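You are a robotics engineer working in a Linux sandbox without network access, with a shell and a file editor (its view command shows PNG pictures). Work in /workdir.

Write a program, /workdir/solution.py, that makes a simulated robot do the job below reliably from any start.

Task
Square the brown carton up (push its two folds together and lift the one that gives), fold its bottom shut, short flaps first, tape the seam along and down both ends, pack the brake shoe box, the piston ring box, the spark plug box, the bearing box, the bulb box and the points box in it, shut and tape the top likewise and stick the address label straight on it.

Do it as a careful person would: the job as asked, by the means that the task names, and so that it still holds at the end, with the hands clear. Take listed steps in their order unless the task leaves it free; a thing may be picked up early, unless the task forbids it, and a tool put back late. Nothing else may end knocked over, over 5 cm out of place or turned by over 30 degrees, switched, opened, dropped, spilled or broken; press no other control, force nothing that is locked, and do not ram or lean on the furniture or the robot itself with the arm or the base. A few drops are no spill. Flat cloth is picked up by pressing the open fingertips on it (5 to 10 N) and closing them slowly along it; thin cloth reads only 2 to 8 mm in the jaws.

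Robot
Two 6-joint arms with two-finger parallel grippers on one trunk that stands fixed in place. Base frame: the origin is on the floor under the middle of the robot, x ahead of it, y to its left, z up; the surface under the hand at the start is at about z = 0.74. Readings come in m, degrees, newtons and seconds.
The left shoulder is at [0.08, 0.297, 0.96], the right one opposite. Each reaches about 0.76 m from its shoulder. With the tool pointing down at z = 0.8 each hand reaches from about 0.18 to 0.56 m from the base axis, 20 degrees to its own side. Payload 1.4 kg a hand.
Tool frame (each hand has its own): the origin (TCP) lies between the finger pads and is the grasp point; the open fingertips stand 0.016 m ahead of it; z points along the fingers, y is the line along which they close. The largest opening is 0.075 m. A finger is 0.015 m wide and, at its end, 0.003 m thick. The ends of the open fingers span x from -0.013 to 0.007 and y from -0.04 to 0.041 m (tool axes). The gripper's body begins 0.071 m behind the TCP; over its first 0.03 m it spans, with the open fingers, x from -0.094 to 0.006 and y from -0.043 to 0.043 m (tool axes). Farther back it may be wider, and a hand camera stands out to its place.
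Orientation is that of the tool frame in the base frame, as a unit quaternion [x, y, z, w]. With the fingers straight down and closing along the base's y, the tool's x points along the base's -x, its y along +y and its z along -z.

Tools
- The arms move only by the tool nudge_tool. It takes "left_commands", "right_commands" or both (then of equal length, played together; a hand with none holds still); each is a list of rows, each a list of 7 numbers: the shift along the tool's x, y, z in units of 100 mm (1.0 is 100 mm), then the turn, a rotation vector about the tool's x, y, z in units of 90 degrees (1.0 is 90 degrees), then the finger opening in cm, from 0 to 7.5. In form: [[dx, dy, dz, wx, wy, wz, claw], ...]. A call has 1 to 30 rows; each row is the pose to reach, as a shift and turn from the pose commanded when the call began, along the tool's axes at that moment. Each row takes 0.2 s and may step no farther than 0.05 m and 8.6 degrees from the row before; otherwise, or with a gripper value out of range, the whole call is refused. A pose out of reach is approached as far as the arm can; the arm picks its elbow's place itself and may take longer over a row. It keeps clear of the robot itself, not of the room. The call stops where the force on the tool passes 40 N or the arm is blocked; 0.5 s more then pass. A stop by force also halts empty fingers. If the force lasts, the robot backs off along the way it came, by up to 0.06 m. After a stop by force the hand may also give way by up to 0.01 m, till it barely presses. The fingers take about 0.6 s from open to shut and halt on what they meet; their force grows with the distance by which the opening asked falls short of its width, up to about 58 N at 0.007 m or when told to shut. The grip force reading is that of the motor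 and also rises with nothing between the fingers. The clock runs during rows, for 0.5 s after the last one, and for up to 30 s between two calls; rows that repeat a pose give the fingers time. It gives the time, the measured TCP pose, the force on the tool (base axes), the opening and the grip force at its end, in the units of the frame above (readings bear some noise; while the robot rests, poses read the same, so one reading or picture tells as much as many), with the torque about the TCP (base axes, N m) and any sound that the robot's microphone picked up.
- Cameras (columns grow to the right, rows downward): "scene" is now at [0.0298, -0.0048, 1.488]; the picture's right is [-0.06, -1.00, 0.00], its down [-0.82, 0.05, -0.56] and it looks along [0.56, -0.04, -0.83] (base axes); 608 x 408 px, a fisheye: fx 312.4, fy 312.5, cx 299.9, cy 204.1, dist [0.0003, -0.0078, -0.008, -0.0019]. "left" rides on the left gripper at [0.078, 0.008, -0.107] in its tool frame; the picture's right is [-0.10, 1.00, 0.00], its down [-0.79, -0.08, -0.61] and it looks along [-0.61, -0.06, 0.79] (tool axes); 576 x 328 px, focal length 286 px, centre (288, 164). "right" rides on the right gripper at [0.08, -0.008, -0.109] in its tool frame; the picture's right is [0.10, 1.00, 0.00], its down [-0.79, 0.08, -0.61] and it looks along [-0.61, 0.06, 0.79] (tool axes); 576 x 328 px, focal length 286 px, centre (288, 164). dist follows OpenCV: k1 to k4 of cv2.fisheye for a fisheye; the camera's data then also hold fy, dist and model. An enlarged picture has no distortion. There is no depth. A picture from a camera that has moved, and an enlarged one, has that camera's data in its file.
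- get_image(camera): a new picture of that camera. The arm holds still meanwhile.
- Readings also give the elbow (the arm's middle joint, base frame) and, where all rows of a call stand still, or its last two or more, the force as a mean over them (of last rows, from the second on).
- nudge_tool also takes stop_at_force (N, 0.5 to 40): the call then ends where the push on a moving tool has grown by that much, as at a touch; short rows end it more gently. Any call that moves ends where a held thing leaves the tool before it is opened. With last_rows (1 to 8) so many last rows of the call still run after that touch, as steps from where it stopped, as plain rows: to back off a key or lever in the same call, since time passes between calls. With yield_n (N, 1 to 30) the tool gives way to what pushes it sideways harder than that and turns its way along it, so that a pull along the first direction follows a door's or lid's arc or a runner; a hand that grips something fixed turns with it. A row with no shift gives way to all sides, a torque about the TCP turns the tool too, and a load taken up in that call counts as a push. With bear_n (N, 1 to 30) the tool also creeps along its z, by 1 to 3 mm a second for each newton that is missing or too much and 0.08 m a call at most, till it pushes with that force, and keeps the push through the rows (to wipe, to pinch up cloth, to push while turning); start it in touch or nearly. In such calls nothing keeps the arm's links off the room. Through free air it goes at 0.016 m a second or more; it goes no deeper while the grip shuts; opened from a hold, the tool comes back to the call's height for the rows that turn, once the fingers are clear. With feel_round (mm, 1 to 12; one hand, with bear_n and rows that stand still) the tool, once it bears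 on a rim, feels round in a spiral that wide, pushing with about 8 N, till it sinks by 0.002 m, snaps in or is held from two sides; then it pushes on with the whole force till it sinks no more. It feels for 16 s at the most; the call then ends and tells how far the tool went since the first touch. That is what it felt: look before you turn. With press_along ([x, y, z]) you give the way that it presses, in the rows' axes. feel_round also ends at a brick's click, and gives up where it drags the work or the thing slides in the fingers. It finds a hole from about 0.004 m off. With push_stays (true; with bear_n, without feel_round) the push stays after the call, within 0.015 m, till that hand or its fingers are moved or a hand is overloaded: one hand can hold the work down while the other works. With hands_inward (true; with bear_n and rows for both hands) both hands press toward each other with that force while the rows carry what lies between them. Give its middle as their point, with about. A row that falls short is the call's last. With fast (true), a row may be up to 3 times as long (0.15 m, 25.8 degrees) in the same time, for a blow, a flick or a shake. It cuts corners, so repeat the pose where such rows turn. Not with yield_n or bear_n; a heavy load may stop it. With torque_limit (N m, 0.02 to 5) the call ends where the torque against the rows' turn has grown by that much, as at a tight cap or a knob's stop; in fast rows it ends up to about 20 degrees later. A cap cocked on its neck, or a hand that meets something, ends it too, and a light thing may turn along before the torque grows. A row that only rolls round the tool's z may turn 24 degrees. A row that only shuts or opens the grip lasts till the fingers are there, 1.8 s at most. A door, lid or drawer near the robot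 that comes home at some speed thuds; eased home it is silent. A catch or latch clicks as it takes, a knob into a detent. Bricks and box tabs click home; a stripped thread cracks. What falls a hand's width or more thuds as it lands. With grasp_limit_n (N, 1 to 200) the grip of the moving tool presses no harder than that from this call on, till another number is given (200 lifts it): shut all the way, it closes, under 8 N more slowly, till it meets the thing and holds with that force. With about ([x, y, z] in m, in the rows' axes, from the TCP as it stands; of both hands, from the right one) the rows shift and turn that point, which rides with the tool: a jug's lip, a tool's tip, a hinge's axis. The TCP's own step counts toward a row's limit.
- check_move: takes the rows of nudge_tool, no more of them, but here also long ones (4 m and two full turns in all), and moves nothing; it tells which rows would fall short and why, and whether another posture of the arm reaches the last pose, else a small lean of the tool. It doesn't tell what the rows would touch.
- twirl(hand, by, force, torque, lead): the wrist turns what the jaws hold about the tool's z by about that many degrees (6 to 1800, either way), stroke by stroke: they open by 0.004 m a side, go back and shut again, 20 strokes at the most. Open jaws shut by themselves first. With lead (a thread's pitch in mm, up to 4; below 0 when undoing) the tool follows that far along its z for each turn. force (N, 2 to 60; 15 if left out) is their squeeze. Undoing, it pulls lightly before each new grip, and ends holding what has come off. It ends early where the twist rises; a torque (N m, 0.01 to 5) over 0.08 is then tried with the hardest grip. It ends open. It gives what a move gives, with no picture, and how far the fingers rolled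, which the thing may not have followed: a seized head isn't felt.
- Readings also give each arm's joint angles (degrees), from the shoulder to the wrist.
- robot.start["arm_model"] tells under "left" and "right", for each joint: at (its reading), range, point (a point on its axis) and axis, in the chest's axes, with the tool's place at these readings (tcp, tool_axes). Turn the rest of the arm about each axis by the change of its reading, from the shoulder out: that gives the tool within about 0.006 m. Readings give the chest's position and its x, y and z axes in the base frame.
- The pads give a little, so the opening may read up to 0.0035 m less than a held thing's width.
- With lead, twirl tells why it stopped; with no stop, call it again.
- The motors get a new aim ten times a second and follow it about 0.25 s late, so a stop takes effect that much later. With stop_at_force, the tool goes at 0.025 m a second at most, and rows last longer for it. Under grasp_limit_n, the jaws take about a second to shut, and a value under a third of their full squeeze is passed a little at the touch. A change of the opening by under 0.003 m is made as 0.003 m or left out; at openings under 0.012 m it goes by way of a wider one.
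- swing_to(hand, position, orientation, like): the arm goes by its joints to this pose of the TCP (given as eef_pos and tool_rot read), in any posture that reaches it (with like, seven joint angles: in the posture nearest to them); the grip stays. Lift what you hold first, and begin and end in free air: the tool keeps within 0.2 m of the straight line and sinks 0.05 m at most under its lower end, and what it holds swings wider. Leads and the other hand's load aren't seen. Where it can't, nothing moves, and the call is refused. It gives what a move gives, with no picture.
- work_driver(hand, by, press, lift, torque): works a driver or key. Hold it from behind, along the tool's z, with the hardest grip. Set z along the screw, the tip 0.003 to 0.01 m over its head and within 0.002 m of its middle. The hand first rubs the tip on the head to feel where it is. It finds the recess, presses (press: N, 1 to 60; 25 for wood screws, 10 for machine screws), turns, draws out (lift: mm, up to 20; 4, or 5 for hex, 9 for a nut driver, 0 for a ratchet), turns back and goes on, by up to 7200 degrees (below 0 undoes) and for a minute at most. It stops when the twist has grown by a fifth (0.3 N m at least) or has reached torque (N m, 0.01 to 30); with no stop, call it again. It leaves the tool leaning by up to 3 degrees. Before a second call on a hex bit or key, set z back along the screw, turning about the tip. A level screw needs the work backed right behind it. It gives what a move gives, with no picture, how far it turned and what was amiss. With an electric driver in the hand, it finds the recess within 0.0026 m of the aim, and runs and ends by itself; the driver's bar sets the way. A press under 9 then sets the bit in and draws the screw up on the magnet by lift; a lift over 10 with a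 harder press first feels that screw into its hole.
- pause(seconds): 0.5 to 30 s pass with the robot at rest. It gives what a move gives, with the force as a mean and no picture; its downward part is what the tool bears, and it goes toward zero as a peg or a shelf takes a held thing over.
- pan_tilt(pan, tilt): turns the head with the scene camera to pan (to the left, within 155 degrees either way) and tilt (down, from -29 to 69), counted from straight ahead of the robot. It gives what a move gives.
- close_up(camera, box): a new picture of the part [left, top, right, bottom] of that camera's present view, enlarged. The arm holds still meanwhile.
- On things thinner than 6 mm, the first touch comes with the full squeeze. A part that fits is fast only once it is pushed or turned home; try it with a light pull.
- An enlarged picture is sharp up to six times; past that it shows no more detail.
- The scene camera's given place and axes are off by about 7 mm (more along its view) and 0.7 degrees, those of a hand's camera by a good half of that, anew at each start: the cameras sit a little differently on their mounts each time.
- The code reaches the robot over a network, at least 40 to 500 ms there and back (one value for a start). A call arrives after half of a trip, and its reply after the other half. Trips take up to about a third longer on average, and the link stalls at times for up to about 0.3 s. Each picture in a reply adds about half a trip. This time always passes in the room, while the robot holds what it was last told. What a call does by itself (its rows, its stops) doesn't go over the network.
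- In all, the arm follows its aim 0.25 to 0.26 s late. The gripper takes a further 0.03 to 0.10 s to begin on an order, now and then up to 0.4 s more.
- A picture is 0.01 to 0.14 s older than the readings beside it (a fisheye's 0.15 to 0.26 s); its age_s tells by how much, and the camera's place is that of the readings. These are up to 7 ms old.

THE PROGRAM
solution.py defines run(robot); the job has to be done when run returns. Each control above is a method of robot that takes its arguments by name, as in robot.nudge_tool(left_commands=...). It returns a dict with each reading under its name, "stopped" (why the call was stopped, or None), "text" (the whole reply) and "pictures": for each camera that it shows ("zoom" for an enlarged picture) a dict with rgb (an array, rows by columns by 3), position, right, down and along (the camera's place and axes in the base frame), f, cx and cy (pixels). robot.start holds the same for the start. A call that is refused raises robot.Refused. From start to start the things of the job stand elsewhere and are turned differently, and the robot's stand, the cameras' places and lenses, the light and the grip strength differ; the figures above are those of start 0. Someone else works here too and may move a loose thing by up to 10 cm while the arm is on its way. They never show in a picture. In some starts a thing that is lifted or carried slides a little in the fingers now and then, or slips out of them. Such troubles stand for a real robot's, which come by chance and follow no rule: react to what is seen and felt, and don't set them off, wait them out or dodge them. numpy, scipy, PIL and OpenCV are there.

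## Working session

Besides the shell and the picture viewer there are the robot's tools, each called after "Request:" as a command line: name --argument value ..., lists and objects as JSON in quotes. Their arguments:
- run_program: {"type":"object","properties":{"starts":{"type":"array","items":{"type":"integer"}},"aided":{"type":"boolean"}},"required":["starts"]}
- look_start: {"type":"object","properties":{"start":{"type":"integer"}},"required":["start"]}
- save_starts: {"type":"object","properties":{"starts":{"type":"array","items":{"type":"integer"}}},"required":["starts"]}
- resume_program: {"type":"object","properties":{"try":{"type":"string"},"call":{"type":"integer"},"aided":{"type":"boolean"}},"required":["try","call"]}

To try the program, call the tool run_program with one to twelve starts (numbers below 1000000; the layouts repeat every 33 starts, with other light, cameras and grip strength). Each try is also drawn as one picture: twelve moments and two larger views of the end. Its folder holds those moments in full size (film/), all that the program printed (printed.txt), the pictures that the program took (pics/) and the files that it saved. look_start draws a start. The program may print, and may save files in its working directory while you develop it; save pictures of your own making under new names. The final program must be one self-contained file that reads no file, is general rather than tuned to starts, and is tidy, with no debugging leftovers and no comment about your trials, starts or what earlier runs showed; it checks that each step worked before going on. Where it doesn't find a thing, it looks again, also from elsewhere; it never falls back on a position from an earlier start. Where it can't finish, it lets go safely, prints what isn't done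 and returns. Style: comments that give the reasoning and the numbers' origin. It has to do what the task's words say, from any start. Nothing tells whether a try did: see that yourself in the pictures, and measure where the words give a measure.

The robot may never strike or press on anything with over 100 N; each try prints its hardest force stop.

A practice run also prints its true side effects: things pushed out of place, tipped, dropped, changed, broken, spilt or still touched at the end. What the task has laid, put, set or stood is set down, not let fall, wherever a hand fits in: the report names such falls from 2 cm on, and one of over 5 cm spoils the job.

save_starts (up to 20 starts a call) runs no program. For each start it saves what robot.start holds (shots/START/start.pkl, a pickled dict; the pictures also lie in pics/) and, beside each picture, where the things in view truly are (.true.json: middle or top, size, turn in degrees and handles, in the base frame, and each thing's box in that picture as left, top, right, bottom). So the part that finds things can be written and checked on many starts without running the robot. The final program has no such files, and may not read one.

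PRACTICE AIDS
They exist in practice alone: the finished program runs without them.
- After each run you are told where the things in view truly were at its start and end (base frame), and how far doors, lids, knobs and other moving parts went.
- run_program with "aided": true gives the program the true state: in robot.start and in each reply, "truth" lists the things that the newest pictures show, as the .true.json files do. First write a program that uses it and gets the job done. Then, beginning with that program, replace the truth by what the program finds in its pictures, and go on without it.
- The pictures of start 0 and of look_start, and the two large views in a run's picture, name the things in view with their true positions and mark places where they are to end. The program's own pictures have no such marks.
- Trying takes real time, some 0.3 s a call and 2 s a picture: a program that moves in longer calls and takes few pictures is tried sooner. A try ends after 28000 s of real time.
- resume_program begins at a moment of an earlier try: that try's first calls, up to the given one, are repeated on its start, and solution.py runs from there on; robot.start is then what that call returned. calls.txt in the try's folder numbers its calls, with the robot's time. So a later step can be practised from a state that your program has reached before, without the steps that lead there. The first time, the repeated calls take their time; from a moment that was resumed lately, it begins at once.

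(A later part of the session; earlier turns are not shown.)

Request:
run_program --starts '[41,42,44,47,48,52,46,49,51,53]' --aided true

```text
start 41: the program ran to its end; ended at 1715 s after 823 calls; force stops 0; side effects: none; picture: runs/121_start41/film.png
truly, at the start (base frame, m): brown carton middle [0.445, 0.079, 0.742], turned -88.0 degrees; brake shoe box middle [0.523, 0.505, 0.758], turned -1.0 degrees; brown carton inside top [0.4, 0.078, 0.818], turned -88.0 degrees; piston ring box middle [0.511, 0.292, 0.749], turned 1.0 degrees; spark plug box middle [0.622, 0.344, 0.753], turned 174.0 degrees; bearing box middle [0.477, 0.373, 0.751], turned -106.0 degrees; bulb box middle [0.373, 0.276, 0.759], turned -134.0 degrees; points box middle [0.264, 0.286, 0.752], turned -51.0 degrees; address label middle [0.454, -0.393, 0.815], turned -81.0 degrees; brown carton back bottom flap middle [0.362, -0.074, 0.751], turned to 0.0 degrees (shut 90.0, open 0.0); brown carton front bottom flap middle [0.356, 0.076, 0.742], turned to 0.0 degrees (shut 90.0, open 0.0); brown carton left bottom flap middle [0.359, 0.111, 0.748], turned to 0.0 degrees (shut 90.0, open 0.0); brown carton back wall middle [0.451, -0.07, 0.751], turned to 178.0 degrees (shut 90.0, open 0.0); brown carton left wall middle [0.444, 0.114, 0.748], turned to 2.0 degrees (shut 90.0, open 0.0); red tape gun middle [0.418, -0.249, 0.769], turned 1.0 degrees; brown carton back top flap middle [0.54, -0.067, 0.751], turned to 0.0 degrees (shut 90.0, open 0.0)
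truly, at the end (base frame, m): brown carton middle [0.37, 0.072, 0.792], turned 54.0 degrees; brake shoe box middle [0.458, 0.05, 0.764], turned 145.0 degrees; brown carton inside top [0.432, 0.027, 0.748], turned 54.0 degrees; piston ring box middle [0.463, 0.014, 0.814], turned 147.0 degrees; spark plug box middle [0.502, 0.085, 0.76], turned -46.0 degrees; bearing box middle [0.463, 0.013, 0.794], turned -34.0 degrees; bulb box middle [0.443, -0.003, 0.765], turned -35.0 degrees; points box middle [0.414, -0.051, 0.759], turned 151.0 degrees; address label middle [0.449, 0.014, 0.845], turned -32.0 degrees; label feeder middle [0.48, -0.389, 0.777], turned -81.0 degrees; red tape gun middle [0.415, -0.247, 0.769], turned 1.0 degrees; brown carton left top flap middle [0.39, -0.029, 0.839], turned to 90.7 degrees (shut 90.0, open 0.0); brown carton back top flap middle [0.467, 0.009, 0.843], turned to 90.2 degrees (shut 90.0, open 0.0); brown carton left wall middle [0.369, -0.061, 0.792], turned to 87.7 degrees (shut 90.0, open 0.0); carton leaflet middle [0.699, -0.058, 0.873], turned -92.0 degrees; brown carton back wall middle [0.498, -0.013, 0.792], turned to 92.3 degrees (shut 90.0, open 0.0)
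truly, parts that move: brown carton back bottom flap turns from 90 (shut) to 0 (open) degrees: 0 at the start, -3.2 to 90.4 on the way, 90 at the end; brown carton front bottom flap turns from 90 (shut) to 0 (open) degrees: 0 at the start, -0.3 to 90.4 on the way, 90 at the end; brown carton left bottom flap turns from 90 (shut) to 0 (open) degrees: 0 at the start, 0 to 154.9 on the way, 89.7 at the end; brown carton back wall turns from 90 (shut) to 0 (open) degrees: 178 at the start, 45 to 178 on the way, 92.3 at the end; brown carton left wall turns from 90 (shut) to 0 (open) degrees: 2 at the start, 2 to 135 on the way, 87.7 at the end; brown carton back top flap turns from 90 (shut) to 0 (open) degrees: 0 at the start, 0 to 90.4 on the way, 90.2 at the end; brown carton left top flap turns from 90 (shut) to 0 (open) degrees: 0 at the start, 0 to 152.3 on the way, 90.7 at the end; brown carton front top flap turns from 90 (shut) to 0 (open) degrees: 0 at the start, -0.3 to 90.3 on the way, 90.2 at the end
Done.
calls 823 t 1714.8 real 1732

start 42: the program ran to its end; ended at 1652 s after 828 calls; force stops 0; side effects: none; picture: runs/121_start42/film.png
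truly, at the start (base frame, m): brown carton middle [0.432, 0.143, 0.742], turned -69.0 degrees; brake shoe box middle [0.592, 0.459, 0.758], turned -88.0 degrees; brown carton inside top [0.391, 0.127, 0.818], turned -69.0 degrees; piston ring box middle [0.586, 0.282, 0.749], turned 24.0 degrees; spark plug box middle [0.509, 0.54, 0.753], turned 89.0 degrees; bearing box middle [0.486, 0.364, 0.751], turned 3.0 degrees; bulb box middle [0.354, 0.503, 0.759], turned -145.0 degrees; points box middle [0.419, 0.347, 0.752], turned -83.0 degrees; address label middle [0.604, -0.384, 0.815], turned -83.0 degrees; brown carton back bottom flap middle [0.403, -0.029, 0.751], turned to 0.0 degrees (shut 90.0, open 0.0); brown carton front bottom flap middle [0.349, 0.111, 0.742], turned to 0.0 degrees (shut 90.0, open 0.0); brown carton left bottom flap middle [0.34, 0.145, 0.748], turned to 0.0 degrees (shut 90.0, open 0.0); brown carton back wall middle [0.486, 0.003, 0.751], turned to 178.0 degrees (shut 90.0, open 0.0); brown carton left wall middle [0.42, 0.176, 0.748], turned to 2.0 degrees (shut 90.0, open 0.0); brown carton left top flap middle [0.499, 0.206, 0.748], turned to 0.0 degrees (shut 90.0, open 0.0); brown carton front top flap middle [0.515, 0.175, 0.742], turned to 0.0 degrees (shut 90.0, open 0.0)
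truly, at the end (base frame, m): brown carton middle [0.366, 0.071, 0.792], turned 54.0 degrees; brake shoe box middle [0.451, 0.05, 0.764], turned 146.0 degrees; brown carton inside top [0.428, 0.026, 0.748], turned 54.0 degrees; piston ring box middle [0.447, 0.016, 0.814], turned -123.0 degrees; spark plug box middle [0.49, 0.085, 0.76], turned 137.0 degrees; bearing box middle [0.449, 0.013, 0.794], turned 147.0 degrees; bulb box middle [0.433, -0.004, 0.765], turned -35.0 degrees; points box middle [0.407, -0.05, 0.759], turned -25.0 degrees; address label middle [0.452, 0.008, 0.845], turned -35.0 degrees; red tape gun middle [0.474, -0.233, 0.769], turned 6.0 degrees; label feeder middle [0.63, -0.381, 0.777], turned -83.0 degrees; brown carton left top flap middle [0.386, -0.03, 0.839], turned to 90.7 degrees (shut 90.0, open 0.0); brown carton back top flap middle [0.463, 0.009, 0.843], turned to 90.2 degrees (shut 90.0, open 0.0); brown carton left wall middle [0.365, -0.062, 0.792], turned to 87.5 degrees (shut 90.0, open 0.0)
truly, parts that move: brown carton back bottom flap turns from 90 (shut) to 0 (open) degrees: 0 at the start, -3.6 to 90.3 on the way, 90 at the end; brown carton front bottom flap turns from 90 (shut) to 0 (open) degrees: 0 at the start, -2.3 to 90.4 on the way, 90 at the end; brown carton left bottom flap turns from 90 (shut) to 0 (open) degrees: 0 at the start, 0 to 150.9 on the way, 89.7 at the end; brown carton back wall turns from 90 (shut) to 0 (open) degrees: 178 at the start, 45 to 178 on the way, 92.5 at the end; brown carton left wall turns from 90 (shut) to 0 (open) degrees: 2 at the start, 2 to 135 on the way, 87.5 at the end; brown carton left top flap turns from 90 (shut) to 0 (open) degrees: 0 at the start, 0 to 152.4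 on the way, 90.7 at the end; brown carton front top flap turns from 90 (shut) to 0 (open) degrees: 0 at the start, -0.7 to 90.4 on the way, 90.2 at the end; brown carton back top flap turns from 90 (shut) to 0 (open) degrees: 0 at the start, 0 to 90.3 on the way, 90.2 at the end
Done.
calls 828 t 1651.4 real 1671

start 44: the program ran to its end; ended at 1684 s after 935 calls; force stops 0; side effects: none; picture: runs/121_start44/film.png
truly, at the start (base frame, m): brown carton middle [0.478, 0.055, 0.742], turned -90.0 degrees; brake shoe box middle [0.62, 0.401, 0.758], turned -93.0 degrees; brown carton inside top [0.433, 0.055, 0.818], turned -90.0 degrees; piston ring box middle [0.654, 0.241, 0.749], turned -121.0 degrees; spark plug box middle [0.365, 0.434, 0.753], turned 88.0 degrees; bearing box middle [0.521, 0.319, 0.751], turned -44.0 degrees; bulb box middle [0.48, 0.427, 0.759], turned -176.0 degrees; points box middle [0.334, 0.266, 0.752], turned -171.0 degrees; address label middle [0.593, -0.425, 0.815], turned -90.0 degrees; brown carton back bottom flap middle [0.389, -0.095, 0.751], turned to 0.0 degrees (shut 90.0, open 0.0); brown carton front bottom flap middle [0.389, 0.055, 0.742], turned to 0.0 degrees (shut 90.0, open 0.0); brown carton left bottom flap middle [0.393, 0.09, 0.748], turned to 0.0 degrees (shut 90.0, open 0.0); brown carton back wall middle [0.478, -0.095, 0.751], turned to 178.0 degrees (shut 90.0, open 0.0); brown carton left wall middle [0.478, 0.09, 0.748], turned to 2.0 degrees (shut 90.0, open 0.0); brown carton back top flap middle [0.567, -0.095, 0.751], turned to 0.0 degrees (shut 90.0, open 0.0); brown carton front top flap middle [0.567, 0.055, 0.742], turned to 0.0 degrees (shut 90.0, open 0.0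)
truly, at the end (base frame, m): brown carton middle [0.392, 0.094, 0.792], turned 29.0 degrees; brake shoe box middle [0.456, 0.038, 0.764], turned 113.0 degrees; brown carton inside top [0.429, 0.027, 0.748], turned 29.0 degrees; piston ring box middle [0.441, 0.007, 0.814], turned 30.0 degrees; spark plug box middle [0.507, 0.059, 0.76], turned 104.0 degrees; bearing box middle [0.443, 0.005, 0.794], turned 118.0 degrees; bulb box middle [0.419, 0.0, 0.765], turned -66.0 degrees; points box middle [0.375, -0.035, 0.759], turned -55.0 degrees; address label middle [0.438, 0.0, 0.845], turned -61.0 degrees; red tape gun middle [0.514, -0.296, 0.769], turned 6.0 degrees; label feeder middle [0.619, -0.425, 0.777], turned -90.0 degrees; brown carton back top flap middle [0.447, -0.007, 0.843], turned to 90.2 degrees (shut 90.0, open 0.0); brown carton back wall middle [0.465, -0.041, 0.792], turned to 89.9 degrees (shut 90.0, open 0.0); brown carton left top flap middle [0.364, -0.008, 0.839], turned to 90.4 degrees (shut 90.0, open 0.0)
truly, parts that move: brown carton back bottom flap turns from 90 (shut) to 0 (open) degrees: 0 at the start, -1.8 to 90.3 on the way, 90 at the end; brown carton front bottom flap turns from 90 (shut) to 0 (open) degrees: 0 at the start, -1 to 90.4 on the way, 90 at the end; brown carton left bottom flap turns from 90 (shut) to 0 (open) degrees: 0 at the start, 0 to 157.1 on the way, 89.7 at the end; brown carton back wall turns from 90 (shut) to 0 (open) degrees: 178 at the start, 45 to 178 on the way, 89.9 at the end; brown carton left wall turns from 90 (shut) to 0 (open) degrees: 2 at the start, 2 to 135 on the way, 90.1 at the end; brown carton back top flap turns from 90 (shut) to 0 (open) degrees: 0 at the start, -0.3 to 90.4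 on the way, 90.2 at the end; brown carton front top flap turns from 90 (shut) to 0 (open) degrees: 0 at the start, -0.4 to 90.3 on the way, 90.2 at the end; brown carton left top flap turns from 90 (shut) to 0 (open) degrees: 0 at the start, 0 to 152.4 on the way, 90.4 at the end
a long flap has not given way; trying again
a long flap has sprung back; trying again
a long flap has not given way; trying again
Done.
calls 935 t 1683.8 real 1712

start 47: the program ran to its end; ended at 1715 s after 860 calls; force stops 0; side effects: none; picture: runs/121_start47/film.png
truly, at the start (base frame, m): brown carton middle [0.383, 0.077, 0.742], turned -77.0 degrees; brake shoe box middle [0.527, 0.4, 0.758], turned 1.0 degrees; brown carton inside top [0.339, 0.067, 0.818], turned -77.0 degrees; piston ring box middle [0.52, 0.306, 0.749], turned 87.0 degrees; spark plug box middle [0.401, 0.445, 0.753], turned -42.0 degrees; bearing box middle [0.609, 0.11, 0.751], turned 81.0 degrees; bulb box middle [0.339, 0.272, 0.759], turned 37.0 degrees; points box middle [0.701, 0.329, 0.752], turned -59.0 degrees; address label middle [0.456, -0.399, 0.815], turned -85.0 degrees; label feeder middle [0.482, -0.397, 0.777], turned -85.0 degrees; brown carton left wall middle [0.375, 0.111, 0.748], turned to 2.0 degrees (shut 90.0, open 0.0); brown carton left bottom flap middle [0.292, 0.092, 0.748], turned to 0.0 degrees (shut 90.0, open 0.0); brown carton left top flap middle [0.458, 0.13, 0.748], turned to 0.0 degrees (shut 90.0, open 0.0); brown carton front bottom flap middle [0.296, 0.057, 0.742], turned to 0.0 degrees (shut 90.0, open 0.0); red tape gun middle [0.49, -0.223, 0.769], turned 7.0 degrees; brown carton front top flap middle [0.47, 0.097, 0.742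], turned to 0.0 degrees (shut 90.0, open 0.0)
truly, at the end (base frame, m): brown carton middle [0.368, 0.073, 0.792], turned 52.0 degrees; brake shoe box middle [0.454, 0.048, 0.764], turned 144.0 degrees; brown carton inside top [0.428, 0.025, 0.748], turned 52.0 degrees; piston ring box middle [0.456, 0.009, 0.814], turned -35.0 degrees; spark plug box middle [0.497, 0.08, 0.76], turned 132.0 degrees; bearing box middle [0.453, 0.011, 0.794], turned -126.0 degrees; bulb box middle [0.436, -0.006, 0.765], turned 142.0 degrees; points box middle [0.406, -0.052, 0.759], turned 147.0 degrees; address label middle [0.445, 0.01, 0.845], turned -37.0 degrees; label feeder middle [0.482, -0.397, 0.777], turned -85.0 degrees; red tape gun middle [0.489, -0.222, 0.769], turned 7.0 degrees; brown carton left top flap middle [0.383, -0.029, 0.839], turned to 90.7 degrees (shut 90.0, open 0.0); brown carton back top flap middle [0.463, 0.006, 0.843], turned to 90.2 degrees (shut 90.0, open 0.0); brown carton left wall middle [0.361, -0.06, 0.792], turned to 87.4 degrees (shut 90.0, open 0.0); brown carton back wall middle [0.492, -0.018, 0.792], turned to 92.6 degrees (shut 90.0, open 0.0)
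truly, parts that move: brown carton left wall turns from 90 (shut) to 0 (open) degrees: 2 at the start, 2 to 135 on the way, 87.4 at the end; brown carton left bottom flap turns from 90 (shut) to 0 (open) degrees: 0 at the start, 0 to 156.2 on the way, 89.7 at the end; brown carton left top flap turns from 90 (shut) to 0 (open) degrees: 0 at the start, 0 to 152.4 on the way, 90.7 at the end; brown carton front bottom flap turns from 90 (shut) to 0 (open) degrees: 0 at the start, -2.5 to 90.4 on the way, 90 at the end; brown carton front top flap turns from 90 (shut) to 0 (open) degrees: 0 at the start, -0.7 to 90.4 on the way, 90.2 at the end; brown carton right wall turns from 90 (shut) to 0 (open) degrees: 2 at the start, 2 to 135 on the way, 87.4 at the end; brown carton right bottom flap turns from 90 (shut) to 0 (open) degrees: -0 at the start, -0 to 157.4 on the way, 89.7 at the end; brown carton back top flap turns from 90 (shut) to 0 (open) degrees: 0 at the start, 0 to 90.3 on the way, 90.2 at the end
stopped in row 7 (right hand): the held thing left the tool; the commanded pose is now the measured one; trying again
Done.
calls 860 t 1714.9 real 1704

start 48: the program ran to its end; ended at 1984 s after 895 calls; force stops 0; side effects: none; picture: runs/121_start48/film.png
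truly, at the start (base frame, m): brown carton middle [0.426, 0.153, 0.742], turned -75.0 degrees; brake shoe box middle [0.557, 0.459, 0.758], turned 180.0 degrees; brown carton inside top [0.383, 0.142, 0.818], turned -75.0 degrees; piston ring box middle [0.523, 0.353, 0.749], turned 65.0 degrees; spark plug box middle [0.441, 0.538, 0.753], turned 25.0 degrees; bearing box middle [0.311, 0.493, 0.751], turned 51.0 degrees; bulb box middle [0.247, 0.301, 0.759], turned -62.0 degrees; points box middle [0.427, 0.383, 0.752], turned -93.0 degrees; address label middle [0.563, -0.333, 0.815], turned -107.0 degrees; brown carton front bottom flap middle [0.34, 0.13, 0.742], turned to 0.0 degrees (shut 90.0, open 0.0); brown carton left bottom flap middle [0.335, 0.165, 0.748], turned to 0.0 degrees (shut 90.0, open 0.0); brown carton back bottom flap middle [0.38, -0.015, 0.751], turned to 0.0 degrees (shut 90.0, open 0.0); brown carton left wall middle [0.417, 0.187, 0.748], turned to 2.0 degrees (shut 90.0, open 0.0); brown carton back wall middle [0.465, 0.009, 0.751], turned to 178.0 degrees (shut 90.0, open 0.0); brown carton left top flap middle [0.499, 0.209, 0.748], turned to 0.0 degrees (shut 90.0, open 0.0); brown carton front top flap middle [0.512, 0.177, 0.742], turned to 0.0 degrees (shut 90.0, open 0.0)
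truly, at the end (base frame, m): brown carton middle [0.387, 0.103, 0.792], turned 27.0 degrees; brake shoe box middle [0.454, 0.034, 0.764], turned -62.0 degrees; brown carton inside top [0.422, 0.034, 0.748], turned 27.0 degrees; piston ring box middle [0.438, 0.013, 0.814], turned 116.0 degrees; spark plug box middle [0.507, 0.048, 0.76], turned 112.0 degrees; bearing box middle [0.441, 0.008, 0.794], turned 119.0 degrees; bulb box middle [0.413, -0.007, 0.765], turned 113.0 degrees; points box middle [0.371, -0.031, 0.759], turned -56.0 degrees; address label middle [0.433, 0.006, 0.845], turned -66.0 degrees; label feeder middle [0.588, -0.34, 0.777], turned -107.0 degrees; red tape gun middle [0.437, -0.179, 0.769], turned -1.0 degrees; brown carton back top flap middle [0.445, 0.002, 0.843], turned to 90.2 degrees (shut 90.0, open 0.0); brown carton back wall middle [0.462, -0.032, 0.792], turned to 92.5 degrees (shut 90.0, open 0.0)
truly, parts that move: brown carton front bottom flap turns from 90 (shut) to 0 (open) degrees: 0 at the start, -0.8 to 90.4 on the way, 90 at the end; brown carton left bottom flap turns from 90 (shut) to 0 (open) degrees: 0 at the start, 0 to 154.1 on the way, 89.7 at the end; brown carton back bottom flap turns from 90 (shut) to 0 (open) degrees: 0 at the start, -5.6 to 90.4 on the way, 90 at the end; brown carton left wall turns from 90 (shut) to 0 (open) degrees: 2 at the start, 2 to 135 on the way, 87.5 at the end; brown carton back wall turns from 90 (shut) to 0 (open) degrees: 178 at the start, 45 to 178 on the way, 92.5 at the end; brown carton left top flap turns from 90 (shut) to 0 (open) degrees: 0 at the start, 0 to 152.4 on the way, 91 at the end; brown carton front top flap turns from 90 (shut) to 0 (open) degrees: 0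 at the start, -0.5 to 90.4 on the way, 90.3 at the end; brown carton back top flap turns from 90 (shut) to 0 (open) degrees: 0 at the start, -0.7 to 90.4 on the way, 90.2 at the end
stopped in row 1 (left hand): the held thing left the tool; the commanded pose is now the measured one; trying again
the hand does not get down to the brake shoe box; trying again
Done.
calls 895 t 1983.0 real 1943

start 52: the program ran to its end; ended at 1800 s after 807 calls; force stops 0; side effects: none; picture: runs/121_start52/film.png
truly, at the start (base frame, m): brown carton middle [0.399, 0.054, 0.742], turned -74.0 degrees; brake shoe box middle [0.324, 0.484, 0.758], turned -91.0 degrees; brown carton inside top [0.356, 0.042, 0.818], turned -74.0 degrees; piston ring box middle [0.346, 0.249, 0.749], turned -127.0 degrees; spark plug box middle [0.462, 0.333, 0.753], turned -139.0 degrees; bearing box middle [0.646, 0.318, 0.751], turned 66.0 degrees; bulb box middle [0.256, 0.397, 0.759], turned 94.0 degrees; points box middle [0.563, 0.23, 0.752], turned 142.0 degrees; brown carton front bottom flap middle [0.313, 0.03, 0.742], turned to 0.0 degrees (shut 90.0, open 0.0); brown carton left bottom flap middle [0.308, 0.065, 0.748], turned to 0.0 degrees (shut 90.0, open 0.0); brown carton back bottom flap middle [0.353, -0.114, 0.751], turned to 0.0 degrees (shut 90.0, open 0.0); brown carton left wall middle [0.389, 0.088, 0.748], turned to 2.0 degrees (shut 90.0, open 0.0); brown carton back wall middle [0.439, -0.091, 0.751], turned to 178.0 degrees (shut 90.0, open 0.0); brown carton left top flap middle [0.471, 0.11, 0.748], turned to 0.0 degrees (shut 90.0, open 0.0); brown carton front top flap middle [0.484, 0.078, 0.742], turned to 0.0 degrees (shut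 90.0, open 0.0); brown carton back top flap middle [0.524, -0.067, 0.751], turned to 0.0 degrees (shut 90.0, open 0.0)
truly, at the end (base frame, m): brown carton middle [0.384, 0.085, 0.792], turned 39.0 degrees; brake shoe box middle [0.462, 0.039, 0.764], turned -50.0 degrees; brown carton inside top [0.432, 0.026, 0.748], turned 39.0 degrees; piston ring box middle [0.451, 0.006, 0.814], turned -50.0 degrees; spark plug box middle [0.509, 0.062, 0.76], turned -60.0 degrees; bearing box middle [0.454, 0.006, 0.794], turned -139.0 degrees; points box middle [0.396, -0.041, 0.759], turned -49.0 degrees; address label middle [0.449, 0.005, 0.845], turned -49.0 degrees; red tape gun middle [0.404, -0.301, 0.769], turned 3.0 degrees; label feeder middle [0.538, -0.451, 0.777], turned -94.0 degrees; brown carton back top flap middle [0.461, -0.001, 0.843], turned to 90.2 degrees (shut 90.0, open 0.0); brown carton left top flap middle [0.376, -0.018, 0.838], turned to 91.3 degrees (shut 90.0, open 0.0); brown carton back wall middle [0.485, -0.03, 0.792], turned to 92.5 degrees (shut 90.0, open 0.0); steel plate middle [0.493, 0.64, 0.753], turned -60.0 degrees
truly, parts that move: brown carton front bottom flap turns from 90 (shut) to 0 (open) degrees: 0 at the start, -1.6 to 90.4 on the way, 90 at the end; brown carton left bottom flap turns from 90 (shut) to 0 (open) degrees: 0 at the start, 0 to 156.2 on the way, 89.7 at the end; brown carton back bottom flap turns from 90 (shut) to 0 (open) degrees: 0 at the start, -3.2 to 90.4 on the way, 90 at the end; brown carton left wall turns from 90 (shut) to 0 (open) degrees: 2 at the start, 2 to 135 on the way, 87.5 at the end; brown carton back wall turns from 90 (shut) to 0 (open) degrees: 178 at the start, 45 to 178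 on the way, 92.5 at the end; brown carton left top flap turns from 90 (shut) to 0 (open) degrees: 0 at the start, 0 to 152.5 on the way, 91.3 at the end; brown carton front top flap turns from 90 (shut) to 0 (open) degrees: 0 at the start, -0.2 to 90.4 on the way, 90.2 at the end; brown carton back top flap turns from 90 (shut) to 0 (open) degrees: 0 at the start, -0.3 to 90.4 on the way, 90.2 at the end
Done.
calls 807 t 1799.6 real 1801

start 46: the program ran to its end; ended at 1240 s after 703 calls; force stops 1, the hardest at 68 N; side effects: none; picture: runs/121_start46/film.png
truly, at the start (base frame, m): brown carton middle [0.376, -0.017, 0.742], turned -75.0 degrees; brake shoe box middle [0.443, 0.394, 0.758], turned -107.0 degrees; brown carton inside top [0.333, -0.029, 0.818], turned -75.0 degrees; piston ring box middle [0.562, 0.238, 0.749], turned -1.0 degrees; spark plug box middle [0.692, 0.299, 0.753], turned 95.0 degrees; bearing box middle [0.317, 0.161, 0.751], turned 114.0 degrees; bulb box middle [0.452, 0.258, 0.759], turned 130.0 degrees; points box middle [0.543, 0.126, 0.752], turned 26.0 degrees; brown carton left bottom flap middle [0.285, -0.005, 0.748], turned to 0.0 degrees (shut 90.0, open 0.0); brown carton front bottom flap middle [0.29, -0.04, 0.742], turned to 0.0 degrees (shut 90.0, open 0.0); brown carton left wall middle [0.367, 0.017, 0.748], turned to 2.0 degrees (shut 90.0, open 0.0); brown carton back bottom flap middle [0.33, -0.185, 0.751], turned to 0.0 degrees (shut 90.0, open 0.0); brown carton back wall middle [0.415, -0.162, 0.751], turned to 178.0 degrees (shut 90.0, open 0.0); steel plate middle [0.393, 0.59, 0.753], turned -80.0 degrees; brown carton left top flap middle [0.449, 0.039, 0.748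], turned to 0.0 degrees (shut 90.0, open 0.0); brown carton front top flap middle [0.462, 0.006, 0.742], turned to 0.0 degrees (shut 90.0, open 0.0)
truly, at the end (base frame, m): brown carton middle [0.534, -0.125, 0.866], turned 6.0 degrees; brake shoe box middle [0.443, 0.394, 0.758], turned -107.0 degrees; brown carton inside top [0.526, -0.048, 0.911], turned 6.0 degrees; piston ring box middle [0.52, 0.362, 0.749], turned -89.0 degrees; spark plug box middle [0.692, 0.299, 0.753], turned 95.0 degrees; bearing box middle [0.339, 0.396, 0.751], turned -73.0 degrees; bulb box middle [0.354, 0.279, 0.759], turned 124.0 degrees; points box middle [0.525, 0.453, 0.752], turned 16.0 degrees; address label middle [0.526, -0.499, 0.815], turned -74.0 degrees; brown carton front bottom flap middle [0.53, -0.087, 0.917], turned to 90.2 degrees (shut 90.0, open 0.0); brown carton left bottom flap middle [0.456, -0.058, 0.913], turned to 90.8 degrees (shut 90.0, open 0.0); brown carton right bottom flap middle [0.602, -0.038, 0.913], turned to 90.2 degrees (shut 90.0, open 0.0); brown carton back bottom flap middle [0.528, -0.009, 0.917], turned to 90.3 degrees (shut 90.0, open 0.0); brown carton left wall middle [0.418, -0.06, 0.866], turned to 87.4 degrees (shut 90.0, open 0.0); red tape gun middle [0.325, -0.289, 0.769], turned -76.0 degrees; brown carton front top flap middle [0.534, -0.124, 0.778], turned to 0.7 degrees (shut 90.0, open 0.0)
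truly, parts that move: brown carton left bottom flap turns from 90 (shut) to 0 (open) degrees: 0 at the start, 0 to 153.8 on the way, 90.8 at the end; brown carton front bottom flap turns from 90 (shut) to 0 (open) degrees: 0 at the start, -0.4 to 90.3 on the way, 90.2 at the end; brown carton left wall turns from 90 (shut) to 0 (open) degrees: 2 at the start, 2 to 135 on the way, 87.4 at the end; brown carton back bottom flap turns from 90 (shut) to 0 (open) degrees: 0 at the start, -4.1 to 90.3 on the way, 90.3 at the end; brown carton back wall turns from 90 (shut) to 0 (open) degrees: 178 at the start, 45 to 178 on the way, 92.6 at the end; brown carton left top flap turns from 90 (shut) to 0 (open) degrees: 0 at the start, 0 to 0 on the way, 0 at the end; brown carton front top flap turns from 90 (shut) to 0 (open) degrees: 0 at the start, 0 to 1.1 on the way, 0.7 at the end; brown carton back top flap turns from 90 (shut) to 0 (open) degrees: 0 at the start, 0 to 1.9 on the way, 0.2 at the end
a long flap has not given way; trying again
the tape does not hold the flaps; trying again
the tape does not hold the flaps; trying again
the tape does not hold the flaps; trying again
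Stopped: stopped in row 1 (right hand): the force on the tool passed its limit at 68 N (the readings are from after the stop); the commanded pose is now the measured one. Not done: taping the bottom, laying the carton down, standing it upright, packing the boxes, folding the short top flaps, folding the long top flaps, taping the top, sticking on the label, putting the tape gun back
calls 703 t 1239.9 real 1372

start 49: the program ran to its end; ended at 1792 s after 863 calls; force stops 0; side effects: none; picture: runs/121_start49/film.png
truly, at the start (base frame, m): brown carton middle [0.478, 0.055, 0.742], turned -90.0 degrees; brake shoe box middle [0.702, 0.267, 0.758], turned -40.0 degrees; brown carton inside top [0.433, 0.055, 0.818], turned -90.0 degrees; piston ring box middle [0.66, 0.136, 0.749], turned -119.0 degrees; spark plug box middle [0.548, 0.355, 0.753], turned -97.0 degrees; bearing box middle [0.644, 0.369, 0.751], turned 108.0 degrees; bulb box middle [0.497, 0.206, 0.759], turned -33.0 degrees; points box middle [0.497, 0.454, 0.752], turned -10.0 degrees; address label middle [0.593, -0.425, 0.815], turned -90.0 degrees; brown carton back bottom flap middle [0.389, -0.095, 0.751], turned to 0.0 degrees (shut 90.0, open 0.0); brown carton front bottom flap middle [0.389, 0.055, 0.742], turned to 0.0 degrees (shut 90.0, open 0.0); brown carton left bottom flap middle [0.393, 0.09, 0.748], turned to 0.0 degrees (shut 90.0, open 0.0); brown carton back wall middle [0.478, -0.095, 0.751], turned to 178.0 degrees (shut 90.0, open 0.0); brown carton left wall middle [0.478, 0.09, 0.748], turned to 2.0 degrees (shut 90.0, open 0.0); brown carton back top flap middle [0.567, -0.095, 0.751], turned to 0.0 degrees (shut 90.0, open 0.0);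 brown carton left top flap middle [0.563, 0.09, 0.748], turned to 0.0 degrees (shut 90.0, open 0.0)
truly, at the end (base frame, m): brown carton middle [0.388, 0.09, 0.792], turned 33.0 degrees; brake shoe box middle [0.464, 0.036, 0.764], turned 124.0 degrees; brown carton inside top [0.43, 0.026, 0.748], turned 33.0 degrees; piston ring box middle [0.451, 0.003, 0.814], turned 34.0 degrees; spark plug box middle [0.514, 0.054, 0.76], turned -68.0 degrees; bearing box middle [0.452, 0.002, 0.794], turned -144.0 degrees; bulb box middle [0.428, -0.005, 0.765], turned 123.0 degrees; points box middle [0.386, -0.041, 0.759], turned 130.0 degrees; address label middle [0.442, 0.007, 0.845], turned -56.0 degrees; red tape gun middle [0.513, -0.292, 0.769], turned 11.0 degrees; label feeder middle [0.619, -0.425, 0.777], turned -90.0 degrees; brown carton back top flap middle [0.457, -0.003, 0.843], turned to 90.2 degrees (shut 90.0, open 0.0); brown carton left top flap middle [0.37, -0.011, 0.839], turned to 90.8 degrees (shut 90.0, open 0.0); brown carton back wall middle [0.477, -0.035, 0.792], turned to 92.6 degrees (shut 90.0, open 0.0)
truly, parts that move: brown carton back bottom flap turns from 90 (shut) to 0 (open) degrees: 0 at the start, -2 to 90.3 on the way, 90 at the end; brown carton front bottom flap turns from 90 (shut) to 0 (open) degrees: 0 at the start, -2.4 to 90.3 on the way, 90 at the end; brown carton left bottom flap turns from 90 (shut) to 0 (open) degrees: 0 at the start, 0 to 153 on the way, 89.7 at the end; brown carton back wall turns from 90 (shut) to 0 (open) degrees: 178 at the start, 45 to 178 on the way, 92.6 at the end; brown carton left wall turns from 90 (shut) to 0 (open) degrees: 2 at the start, 2 to 135 on the way, 87.4 at the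 end; brown carton back top flap turns from 90 (shut) to 0 (open) degrees: 0 at the start, 0 to 90.3 on the way, 90.2 at the end; brown carton left top flap turns from 90 (shut) to 0 (open) degrees: 0 at the start, 0 to 152.4 on the way, 90.8 at the end; brown carton front top flap turns from 90 (shut) to 0 (open) degrees: 0 at the start, -0.3 to 90.3 on the way, 90.2 at the end
the bulb box is not in the hand; trying again
Done.
calls 863 t 1791.8 real 1751

start 51: the program ran to its end; ended at 1734 s after 904 calls; force stops 0; side effects: none; picture: runs/121_start51/film.png
truly, at the start (base frame, m): brown carton middle [0.378, 0.005, 0.742], turned -90.0 degrees; brake shoe box middle [0.608, 0.226, 0.758], turned 41.0 degrees; brown carton inside top [0.333, 0.005, 0.818], turned -90.0 degrees; piston ring box middle [0.499, 0.166, 0.749], turned -126.0 degrees; spark plug box middle [0.327, 0.182, 0.753], turned -88.0 degrees; bearing box middle [0.391, 0.372, 0.751], turned 23.0 degrees; bulb box middle [0.38, 0.288, 0.759], turned 16.0 degrees; points box middle [0.259, 0.257, 0.752], turned -100.0 degrees; address label middle [0.493, -0.475, 0.815], turned -90.0 degrees; brown carton back bottom flap middle [0.289, -0.145, 0.751], turned to 0.0 degrees (shut 90.0, open 0.0); brown carton back wall middle [0.378, -0.145, 0.751], turned to 178.0 degrees (shut 90.0, open 0.0); brown carton front bottom flap middle [0.289, 0.005, 0.742], turned to 0.0 degrees (shut 90.0, open 0.0); brown carton left bottom flap middle [0.293, 0.04, 0.748], turned to 0.0 degrees (shut 90.0, open 0.0); brown carton back top flap middle [0.467, -0.145, 0.751], turned to 0.0 degrees (shut 90.0, open 0.0); brown carton left wall middle [0.378, 0.04, 0.748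], turned to 2.0 degrees (shut 90.0, open 0.0); brown carton front top flap middle [0.467, 0.005, 0.742], turned to 0.0 degrees (shut 90.0, open 0.0)
truly, at the end (base frame, m): brown carton middle [0.39, 0.091, 0.792], turned 36.0 degrees; brake shoe box middle [0.458, 0.044, 0.764], turned 122.0 degrees; brown carton inside top [0.435, 0.029, 0.748], turned 36.0 degrees; piston ring box middle [0.449, 0.004, 0.814], turned -56.0 degrees; spark plug box middle [0.509, 0.061, 0.76], turned 110.0 degrees; bearing box middle [0.448, 0.002, 0.794], turned -144.0 degrees; bulb box middle [0.424, -0.005, 0.765], turned 118.0 degrees; address label middle [0.441, -0.003, 0.845], turned -56.0 degrees; red tape gun middle [0.412, -0.348, 0.769], turned 5.0 degrees; label feeder middle [0.519, -0.475, 0.777], turned -90.0 degrees; brown carton back top flap middle [0.457, -0.003, 0.843], turned to 90.2 degrees (shut 90.0, open 0.0); brown carton left top flap middle [0.375, -0.015, 0.839], turned to 90.7 degrees (shut 90.0, open 0.0); brown carton back wall middle [0.479, -0.034, 0.792], turned to 89.8 degrees (shut 90.0, open 0.0); steel plate middle [0.493, 0.59, 0.753], turned -60.0 degrees; plate rest middle [0.418, 0.59, 0.746], turned -90.0 degrees; carton leaflet middle [0.717, -0.07, 0.873], turned -90.0 degrees
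truly, parts that move: brown carton back bottom flap turns from 90 (shut) to 0 (open) degrees: 0 at the start, -1.6 to 90.4 on the way, 90 at the end; brown carton back wall turns from 90 (shut) to 0 (open) degrees: 178 at the start, 45 to 178 on the way, 89.8 at the end; brown carton front bottom flap turns from 90 (shut) to 0 (open) degrees: 0 at the start, -0.3 to 90.4 on the way, 90 at the end; brown carton left bottom flap turns from 90 (shut) to 0 (open) degrees: 0 at the start, 0 to 157.2 on the way, 89.7 at the end; brown carton back top flap turns from 90 (shut) to 0 (open) degrees: 0 at the start, 0 to 90.4 on the way, 90.2 at the end; brown carton left wall turns from 90 (shut) to 0 (open) degrees: 2 at the start, 2 to 135 on the way, 90.2 at the end; brown carton front top flap turns from 90 (shut) to 0 (open) degrees: 0 at the start, -0.7 to 90.4 on the way, 90.2 at the end; brown carton left top flap turns from 90 (shut) to 0 (open) degrees: 0 at the start, 0 to 152.5 on the way, 90.7 at the end
the tape has not been laid in one piece; trying again
a long flap has not given way; trying again
Done.
calls 904 t 1733.3 real 1814

start 53: the program ran to its end; ended at 1728 s after 953 calls; force stops 0; side effects: none; picture: runs/121_start53/film.png
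truly, at the start (base frame, m): brown carton middle [0.332, -0.004, 0.742], turned -88.0 degrees; brake shoe box middle [0.543, 0.345, 0.758], turned -36.0 degrees; brown carton inside top [0.288, -0.006, 0.818], turned -88.0 degrees; piston ring box middle [0.503, 0.222, 0.749], turned -134.0 degrees; spark plug box middle [0.398, 0.263, 0.753], turned -32.0 degrees; bearing box middle [0.554, 0.105, 0.751], turned 5.0 degrees; bulb box middle [0.372, 0.378, 0.759], turned 149.0 degrees; points box middle [0.252, 0.191, 0.752], turned 12.0 degrees; address label middle [0.625, -0.454, 0.815], turned -52.0 degrees; brown carton left bottom flap middle [0.246, 0.028, 0.748], turned to 0.0 degrees (shut 90.0, open 0.0); brown carton front bottom flap middle [0.243, -0.007, 0.742], turned to 0.0 degrees (shut 90.0, open 0.0); brown carton left wall middle [0.331, 0.031, 0.748], turned to 2.0 degrees (shut 90.0, open 0.0); brown carton back bottom flap middle [0.248, -0.157, 0.751], turned to 0.0 degrees (shut 90.0, open 0.0); brown carton back wall middle [0.337, -0.154, 0.751], turned to 178.0 degrees (shut 90.0, open 0.0); brown carton left top flap middle [0.416, 0.034, 0.748], turned to 0.0 degrees (shut 90.0, open 0.0); brown carton front top flap middle [0.421, -0.001, 0.742], turned to 0.0 degrees (shut 90.0, open 0.0)
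truly, at the end (base frame, m): brown carton middle [0.463, -0.052, 0.792], turned -162.0 degrees; brake shoe box middle [0.402, 0.016, 0.765], turned -69.0 degrees; brown carton inside top [0.439, 0.021, 0.748], turned -162.0 degrees; piston ring box middle [0.422, 0.046, 0.814], turned 112.0 degrees; spark plug box middle [0.349, 0.011, 0.76], turned -79.0 degrees; bearing box middle [0.423, 0.047, 0.794], turned -69.0 degrees; bulb box middle [0.447, 0.048, 0.765], turned 107.0 degrees; address label middle [0.434, 0.081, 0.845], turned 84.0 degrees; red tape gun middle [0.385, -0.387, 0.769], turned -3.0 degrees; brown carton front top flap middle [0.451, -0.015, 0.843], turned to 90.2 degrees (shut 90.0, open 0.0); steel plate middle [0.493, 0.59, 0.753], turned -60.0 degrees; label feeder middle [0.646, -0.438, 0.777], turned -52.0 degrees; plate rest middle [0.418, 0.59, 0.746], turned -90.0 degrees; steel plate middle [0.343, 0.59, 0.753], turned -80.0 degrees; brown carton right top flap middle [0.365, -0.002, 0.839], turned to 89.9 degrees (shut 90.0, open 0.0)
truly, parts that move: brown carton left bottom flap turns from 90 (shut) to 0 (open) degrees: 0 at the start, 0 to 154.2 on the way, 89.7 at the end; brown carton front bottom flap turns from 90 (shut) to 0 (open) degrees: 0 at the start, -2.3 to 90.4 on the way, 90 at the end; brown carton left wall turns from 90 (shut) to 0 (open) degrees: 2 at the start, 2 to 135 on the way, 87.5 at the end; brown carton back bottom flap turns from 90 (shut) to 0 (open) degrees: 0 at the start, -2.5 to 90.3 on the way, 90 at the end; brown carton back wall turns from 90 (shut) to 0 (open) degrees: 178 at the start, 45 to 178 on the way, 92.5 at the end; brown carton left top flap turns from 90 (shut) to 0 (open)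 degrees: 0 at the start, 0 to 152.3 on the way, 90 at the end; brown carton front top flap turns from 90 (shut) to 0 (open) degrees: 0 at the start, -0.7 to 90.3 on the way, 90.2 at the end; brown carton back top flap turns from 90 (shut) to 0 (open) degrees: 0 at the start, -0.5 to 90.3 on the way, 90.2 at the end
the tape does not hold the flaps; trying again
stopped in row 17 (right hand): the arm was blocked; the commanded pose is now the measured one; trying again
a pose was out of reach; trying again
The label is not straight.
Done.
calls 953 t 1727.9 real 1822
```

```bash
cd /workdir; grep -a "=====\|PRINT\| carton " runs/121_start46/log.txt | sed -E 's/ +/ /g; s/0\.([0-9]{2,3})/.\1/g' | awk '$1>255' | cut -c1-150 | uniq -f2 | head -48; python dev/tp.py 121_start46 0 | cut -c1-900
```

```text
257 484.0 carton Carton [ .415 .034 69.5 -2.812 41.25 80. 31.25 90. ] T[.418 .037 .866] y70 t90 bbf=40 fbf=31 lbf=91 rbf=90 rw=87
262 497.8 carton Carton [ .415 .032 69.25 -2.625 53.75 90. 57.5 90. ] T[.416 .034 .866] y70 t90 bbf=50 fbf=51 lbf=91 rbf=90 rw=87
262 497.8 ===== 6 taping the bottom real 455
263 497.8 carton Carton [ .415 .033 69.25 -3.562 57.5 90. 56.25 90. ] T[.416 .034 .866] y70 t90 bbf=50 fbf=51 lbf=91 rbf=90 rw=87
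269 509.7 carton Carton [ .415 .032 69.25 -2.25 56.25 90. 56.25 90. ] T[.416 .034 .866] y70 t90 bbf=50 fbf=51 lbf=91 rbf=90 rw=87
273 522.1 carton Carton [ .413 .027 65. -3.375 52.5 90. 56.25 90. ] T[.415 .029 .866] y66 t90 bbf=50 fbf=51 lbf=91 rbf=90 rw=87
301 583.8 carton Carton [ .412 .027 65. -3.375 55. 90. 53.75 78.75 ] T[.415 .029 .866] y66 t90 bbf=50 fbf=51 lbf=91 rbf=90 rw=87
307 596.3 carton Carton [ .413 .027 65.25 -3.188 52.5 90. 57.5 78.75 ] T[.415 .029 .866] y66 t90 bbf=50 fbf=51 lbf=91 rbf=90 rw=87
385 722.3 carton Carton [ .413 .027 65.5 -3.375 55. 82.5 85. 90. ] T[.416 .029 .866] y66 t90 bbf=90 fbf=90 lbf=91 rbf=90 rw=87
385 722.3 PRINT the tape does not hold the flaps; trying again
389 727.4 ===== 6 taping the bottom real 738
390 727.4 carton Carton [ .413 .027 65. -3.188 57.5 81.25 83.75 90. ] T[.416 .029 .866] y66 t90 bbf=90 fbf=90 lbf=91 rbf=90 rw=87
399 741.3 carton Carton [ .413 .027 65. -3. 57.5 81.25 83.75 78.75 ] T[.416 .029 .866] y66 t90 bbf=90 fbf=90 lbf=91 rbf=90 rw=87
406 757.7 carton Carton [ .413 .026 65.5 -3.375 55. 81.25 87.5 78.75 ] T[.416 .029 .866] y66 t90 bbf=90 fbf=90 lbf=91 rbf=90 rw=87
488 888.4 carton Carton [ .418 .023 66. -3. 56.25 90. 85. 90. ] T[.42 .025 .866] y66 t90 bbf=90 fbf=90 lbf=91 rbf=90 rw=87
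488 888.4 PRINT the tape does not hold the flaps; trying again
492 893.5 ===== 6 taping the bottom real 958
493 893.5 carton Carton [ .418 .023 65.5 -3.375 56.25 90. 85. 90. ] T[.42 .025 .866] y66 t90 bbf=90 fbf=90 lbf=91 rbf=90 rw=87
502 907.6 carton Carton [ .418 .023 65.5 -2.812 56.25 90. 85. 90. ] T[.42 .025 .866] y66 t90 bbf=90 fbf=90 lbf=91 rbf=90 rw=87
509 921.9 carton Carton [ .417 .023 66. -2.812 56.25 90. 85. 90. ] T[.42 .025 .866] y66 t90 bbf=90 fbf=90 lbf=91 rbf=90 rw=87
586 1046.5 carton Carton [ .428 .016 66. -3.188 66.25 90. 90. 90. ] T[.431 .017 .866] y67 t90 bbf=90 fbf=90 lbf=91 rbf=90 rw=87
586 1046.5 PRINT the tape does not hold the flaps; trying again
590 1051.6 ===== 6 taping the bottom real 1157
591 1051.6 carton Carton [ .429 .016 66. -3.188 66.25 90. 90. 90. ] T[.431 .017 .866] y67 t90 bbf=90 fbf=90 lbf=91 rbf=90 rw=87
597 1063.8 carton Carton [ .428 .016 66. -3.75 66.25 90. 90. 90. ] T[.431 .017 .866] y67 t90 bbf=90 fbf=90 lbf=91 rbf=90 rw=87
602 1077.9 carton Carton [ .407 .027 64. -3. 48.75 90. 85. 90. ] T[.409 .028 .866] y65 t90 bbf=90 fbf=90 lbf=91 rbf=90 rw=87
611 1091.7 carton Carton [ .407 .027 64. -3.375 48.75 90. 86.25 90. ] T[.409 .028 .866] y65 t90 bbf=90 fbf=90 lbf=91 rbf=90 rw=87
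618 1105.0 carton Carton [ .407 .026 64.5 -3.938 48.75 90. 86.25 90. ] T[.409 .028 .866] y65 t90 bbf=90 fbf=90 lbf=91 rbf=90 rw=87
695 1226.9 PRINT Stopped: stopped in row 1 (right hand): the force on the tool passed its limit at 68 N (the readings are from after the stop); the co
703 1239.9 TRUE brown carton [.534, -.125, .866] 6.0 90
703 1239.9 TRUE brown carton back bottom flap [.528, -.009, .917] 90.3
703 1239.9 TRUE brown carton back top flap [.524, .029, .778] 0.2
703 1239.9 TRUE brown carton back wall [.454, .088, .866] 92.6
703 1239.9 TRUE brown carton front bottom flap [.53, -.087, .917] 90.2
703 1239.9 TRUE brown carton front top flap [.534, -.124, .778] 0.7
703 1239.9 TRUE brown carton inside 6.0
703 1239.9 TRUE brown carton left bottom flap [.456, -.058, .913] 90.8
703 1239.9 TRUE brown carton left top flap [.418, -.06, .782] 0.0
703 1239.9 TRUE brown carton left wall [.418, -.06, .866] 87.4
703 1239.9 TRUE brown carton right bottom flap [.602, -.038, .913] 90.2
703 1239.9 TRUE brown carton right top flap [.521, -.018, .782] -0.0
703 1239.9 TRUE brown carton right wall [.514, -.021, .866] 87.4
703 1239.9 TRUE carton leaflet [.763, -.093, .873] -89.0 0
0 n301 step6 y65 sk-3 heldT [2 0 3] [-5 8 5] 3 -2 L -153,-36 -121,-30 -121,-29 -121,-25 -121,-18 -120,-9 -121,-5 -120,0 -120,4 -119,7 -116,13 -128,23x5 -125,-40 -127,-40 -128,-40 -116,-32R -116,-31 -116,-22 -116,-14 -116,-5R -124,4 -124,34 -125,34 -123,27 -99,22 -99,22 -98,22 -98,26 -98,17R -93,17 -71,17R -47,17R -23,17R -2,17R L 22,16R 37,15R 55,13R 73,12x-7R 89,10R 91,11 96,11 102,11 105,11R 116,11 119,10 138,-15x-10 152,-11x6 145,-19 144,-19 128,-11x-8R 126,-26x6 127,-36x5 127,-44 133,-48x4 146,-56x-9 170,-45x-4 192,-35 212,-27 234,-18S 253,-13 L 212,58 -75,-118x-456 -74,-122x-457 -79,-136x-460 -78,-141x-459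 -79,-139x-460 -6,-99x-282
```

```bash
cd /workdir; python dev/tp.py 121_start46 3 | cut -c1-1000;  C=150 dev/m 121_start46 690 696; grep -a "=====\|PRINT" runs/121_start53/log.txt | cut -c1-130 | tail -14; python dev/tp.py 121_start53 | cut -c1-1000
```

```text
3 n611 step6 y64 sk-3 heldT [59 -0 3] [-4 9 3] 3 -9 L -153,-32 -129,-33 -129,-21 -130,-16 -129,-12 -129,-10 -129,-10 -128,-7 -128,2x6 -128,2x5 -124,7x5 -138,-2 -135,-41x-10 -125,-40x-8R -125,-23x-5R -125,-22 -124,-16R -124,-15 -125,-17 -133,-12 -134,10x15 -132,10x11 -136,30x8 -129,27 -112,24x-12 -100,26x-8 -105,25 -109,16 -109,13R -106,13 -83,13R -53,14R -26,14R -2,14R L 21,15RR 36,14x-4 49,13x-5R 68,13x-7R 80,12x-7R 81,13x-6 86,13 93,13R 100,13 125,-2x5 142,-10x9 138,-20x5 134,-17 130,-14 114,-4x-9R 113,-26x7 113,-35x5 114,-43 120,-50 133,-50x-7 157,-42x-4 176,-32 199,-25 218,-19S 239,-11 L 213,72 -116,-86x-473 -113,-90x-470 -108,-93x-468 -108,-92x-467 -108,-91x-467 -108,-84x-464 -107,-85x-464 -100,-129x-461
690 r [.299 -.441 .824] e[0 -4 30] r8 o21.8 
691 r [.299 -.44 .825] e[0 -4 31] r8 o21.8 
692 r [.299 -.44 .826] e[0 -3 32] r9 o21.8 
693 r [.301 -.437 .833] e[2 0 62] r11 o21.8 
694 r [0.3 -.437 .832] e[2 0 65] r12 o21.8 
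695 ! stopped in row 1 (right hand): the force on the tool passed its limit at 68 N 
695 r [.295 -.431 .788] e[0 0 0] o50.8 
695 PRINT Stopped: stopped in row 1 (right hand): the force on the tool passed its limit at 68 N 
696 l [.485 .412 1.129] e[0 0 0] r [.295 -.43 .787] e[1 1 -1] o50.8 
478  855.2 ===== 7 laying the carton down real 928
510  922.8 ===== 8 standing it upright real 996
528  954.9 ===== 9 packing the boxes real 1030
655 1179.4 ===== 10 folding the short top flaps real 1227
687 1232.6 ===== 11 folding the long top flaps real 1279
728 1321.3 ===== 12 taping the top real 1359
816 1466.1 ===== 13 sticking on the label real 1569
848 1535.4 PRINT stopped in row 17 (right hand): the arm was blocked; the commanded pose is now the measured one; trying again
860 1551.8 ===== 13 sticking on the label real 1635
899 1638.2 PRINT a pose was out of reach; trying again
913 1661.6 ===== 13 sticking on the label real 1766
932 1689.3 PRINT The label is not straight.
932 1689.3 ===== 14 putting the tape gun back real 1791
953 1727.9 PRINT Done.
0 n302 step6 y68 sk-4 heldT [ -8 0 -13] [-5 6 -6] 0 1 L -159,-38 -126,-29 -126,-29 -126,-18 -126,-14 -124,-9 -123,-4 -120,-1 -133,7x5 -133,-46 -132,-50 -123,-58R -122,-55 -122,-42R -121,-31 -122,-17R -132,-4 -129,20 -128,16 -104,7 -104,7 -104,7 -103,8 -102,3R -97,3 -74,2R -48,2R -24,3R -1,2R L 21,2RR 35,2 53,3RR 71,3R 86,4x-4 89,5R 89,5 95,5 103,5 123,-26x-11 134,-17x9 131,-23x6 129,-27 128,-23 110,-12x-6R 110,-31x5R 109,-44R 109,-52 115,-55 131,-60x-5 154,-49 175,-41 196,-34 214,-26S 235,-20 L 214,67x5 -12,-120x-451 -13,-123x-451 -14,-147x-452 -14,-151x-451 -13,-152x-451 42,-98x-273
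1 n400 step6 y66 sk-4 heldT [-9 0 -9] [-1 4 -3] 1 2 L -160,-36 -136,-30 -137,-22 -138,-17 -137,-13 -137,-8 -134,-4 -131,1 -145,3 -146,-46 -133,-55R -132,-54 -133,-42R -133,-27 -132,-20R -143,-7 -144,25 -141,19 -113,9 -113,9 -115,11 -113,4R -111,4 -86,5R -55,4R -28,4R -1,4R L 20,4R 31,4R 46,4R 60,5R 75,6x-4 76,6 78,6R 84,6 92,6 109,-22x-12 122,-15x8 117,-23 116,-22 102,-15x-7R 96,-30R 96,-42R 96,-48 96,-51 104,-55 121,-59x-5 144,-49 164,-40 188,-32S 208,-24 225,-19 L 211,64 -26,-118x-458 -26,-120x-458 -27,-123x-455 -28,-147x-450 -28,-150x-449 -27,-151x-449 33,-102x-274
2 n738 step12 y67 sk2 heldT [-10 0 -12] [-0 3 -7] 1 2 L -159,-23 -127,-38 -127,-36 -127,-25 -127,-17 -126,-11 -126,-7 -123,-3 -137,13 -138,-36 -137,-42 -135,-47 -136,-47 -124,-55R -124,-55 -124,-46R -124,-36 -124,-26R -123,-23 -130,-19 -132,9 -108,16 -106,14 -108,3R -98,3x4 -73,3R -48,3R -22,3R -0,3R L 17,3R 34,3R 51,4R 70,4x-4RR 82,5 83,5 90,5R 95,6 101,5 116,-7 129,-19x5 125,-18x6 123,-22 112,-17x-6R 111,-36x6R 110,-44x5R 110,-50 116,-53 128,-57x-8 154,-49 175,-39 195,-31 217,-26S 236,-20 L 214,59 -24,-44x-450 -22,-48x-451 -24,-72x-448 -24,-75x-447 -23,-77x-448 29,-25x-268
```

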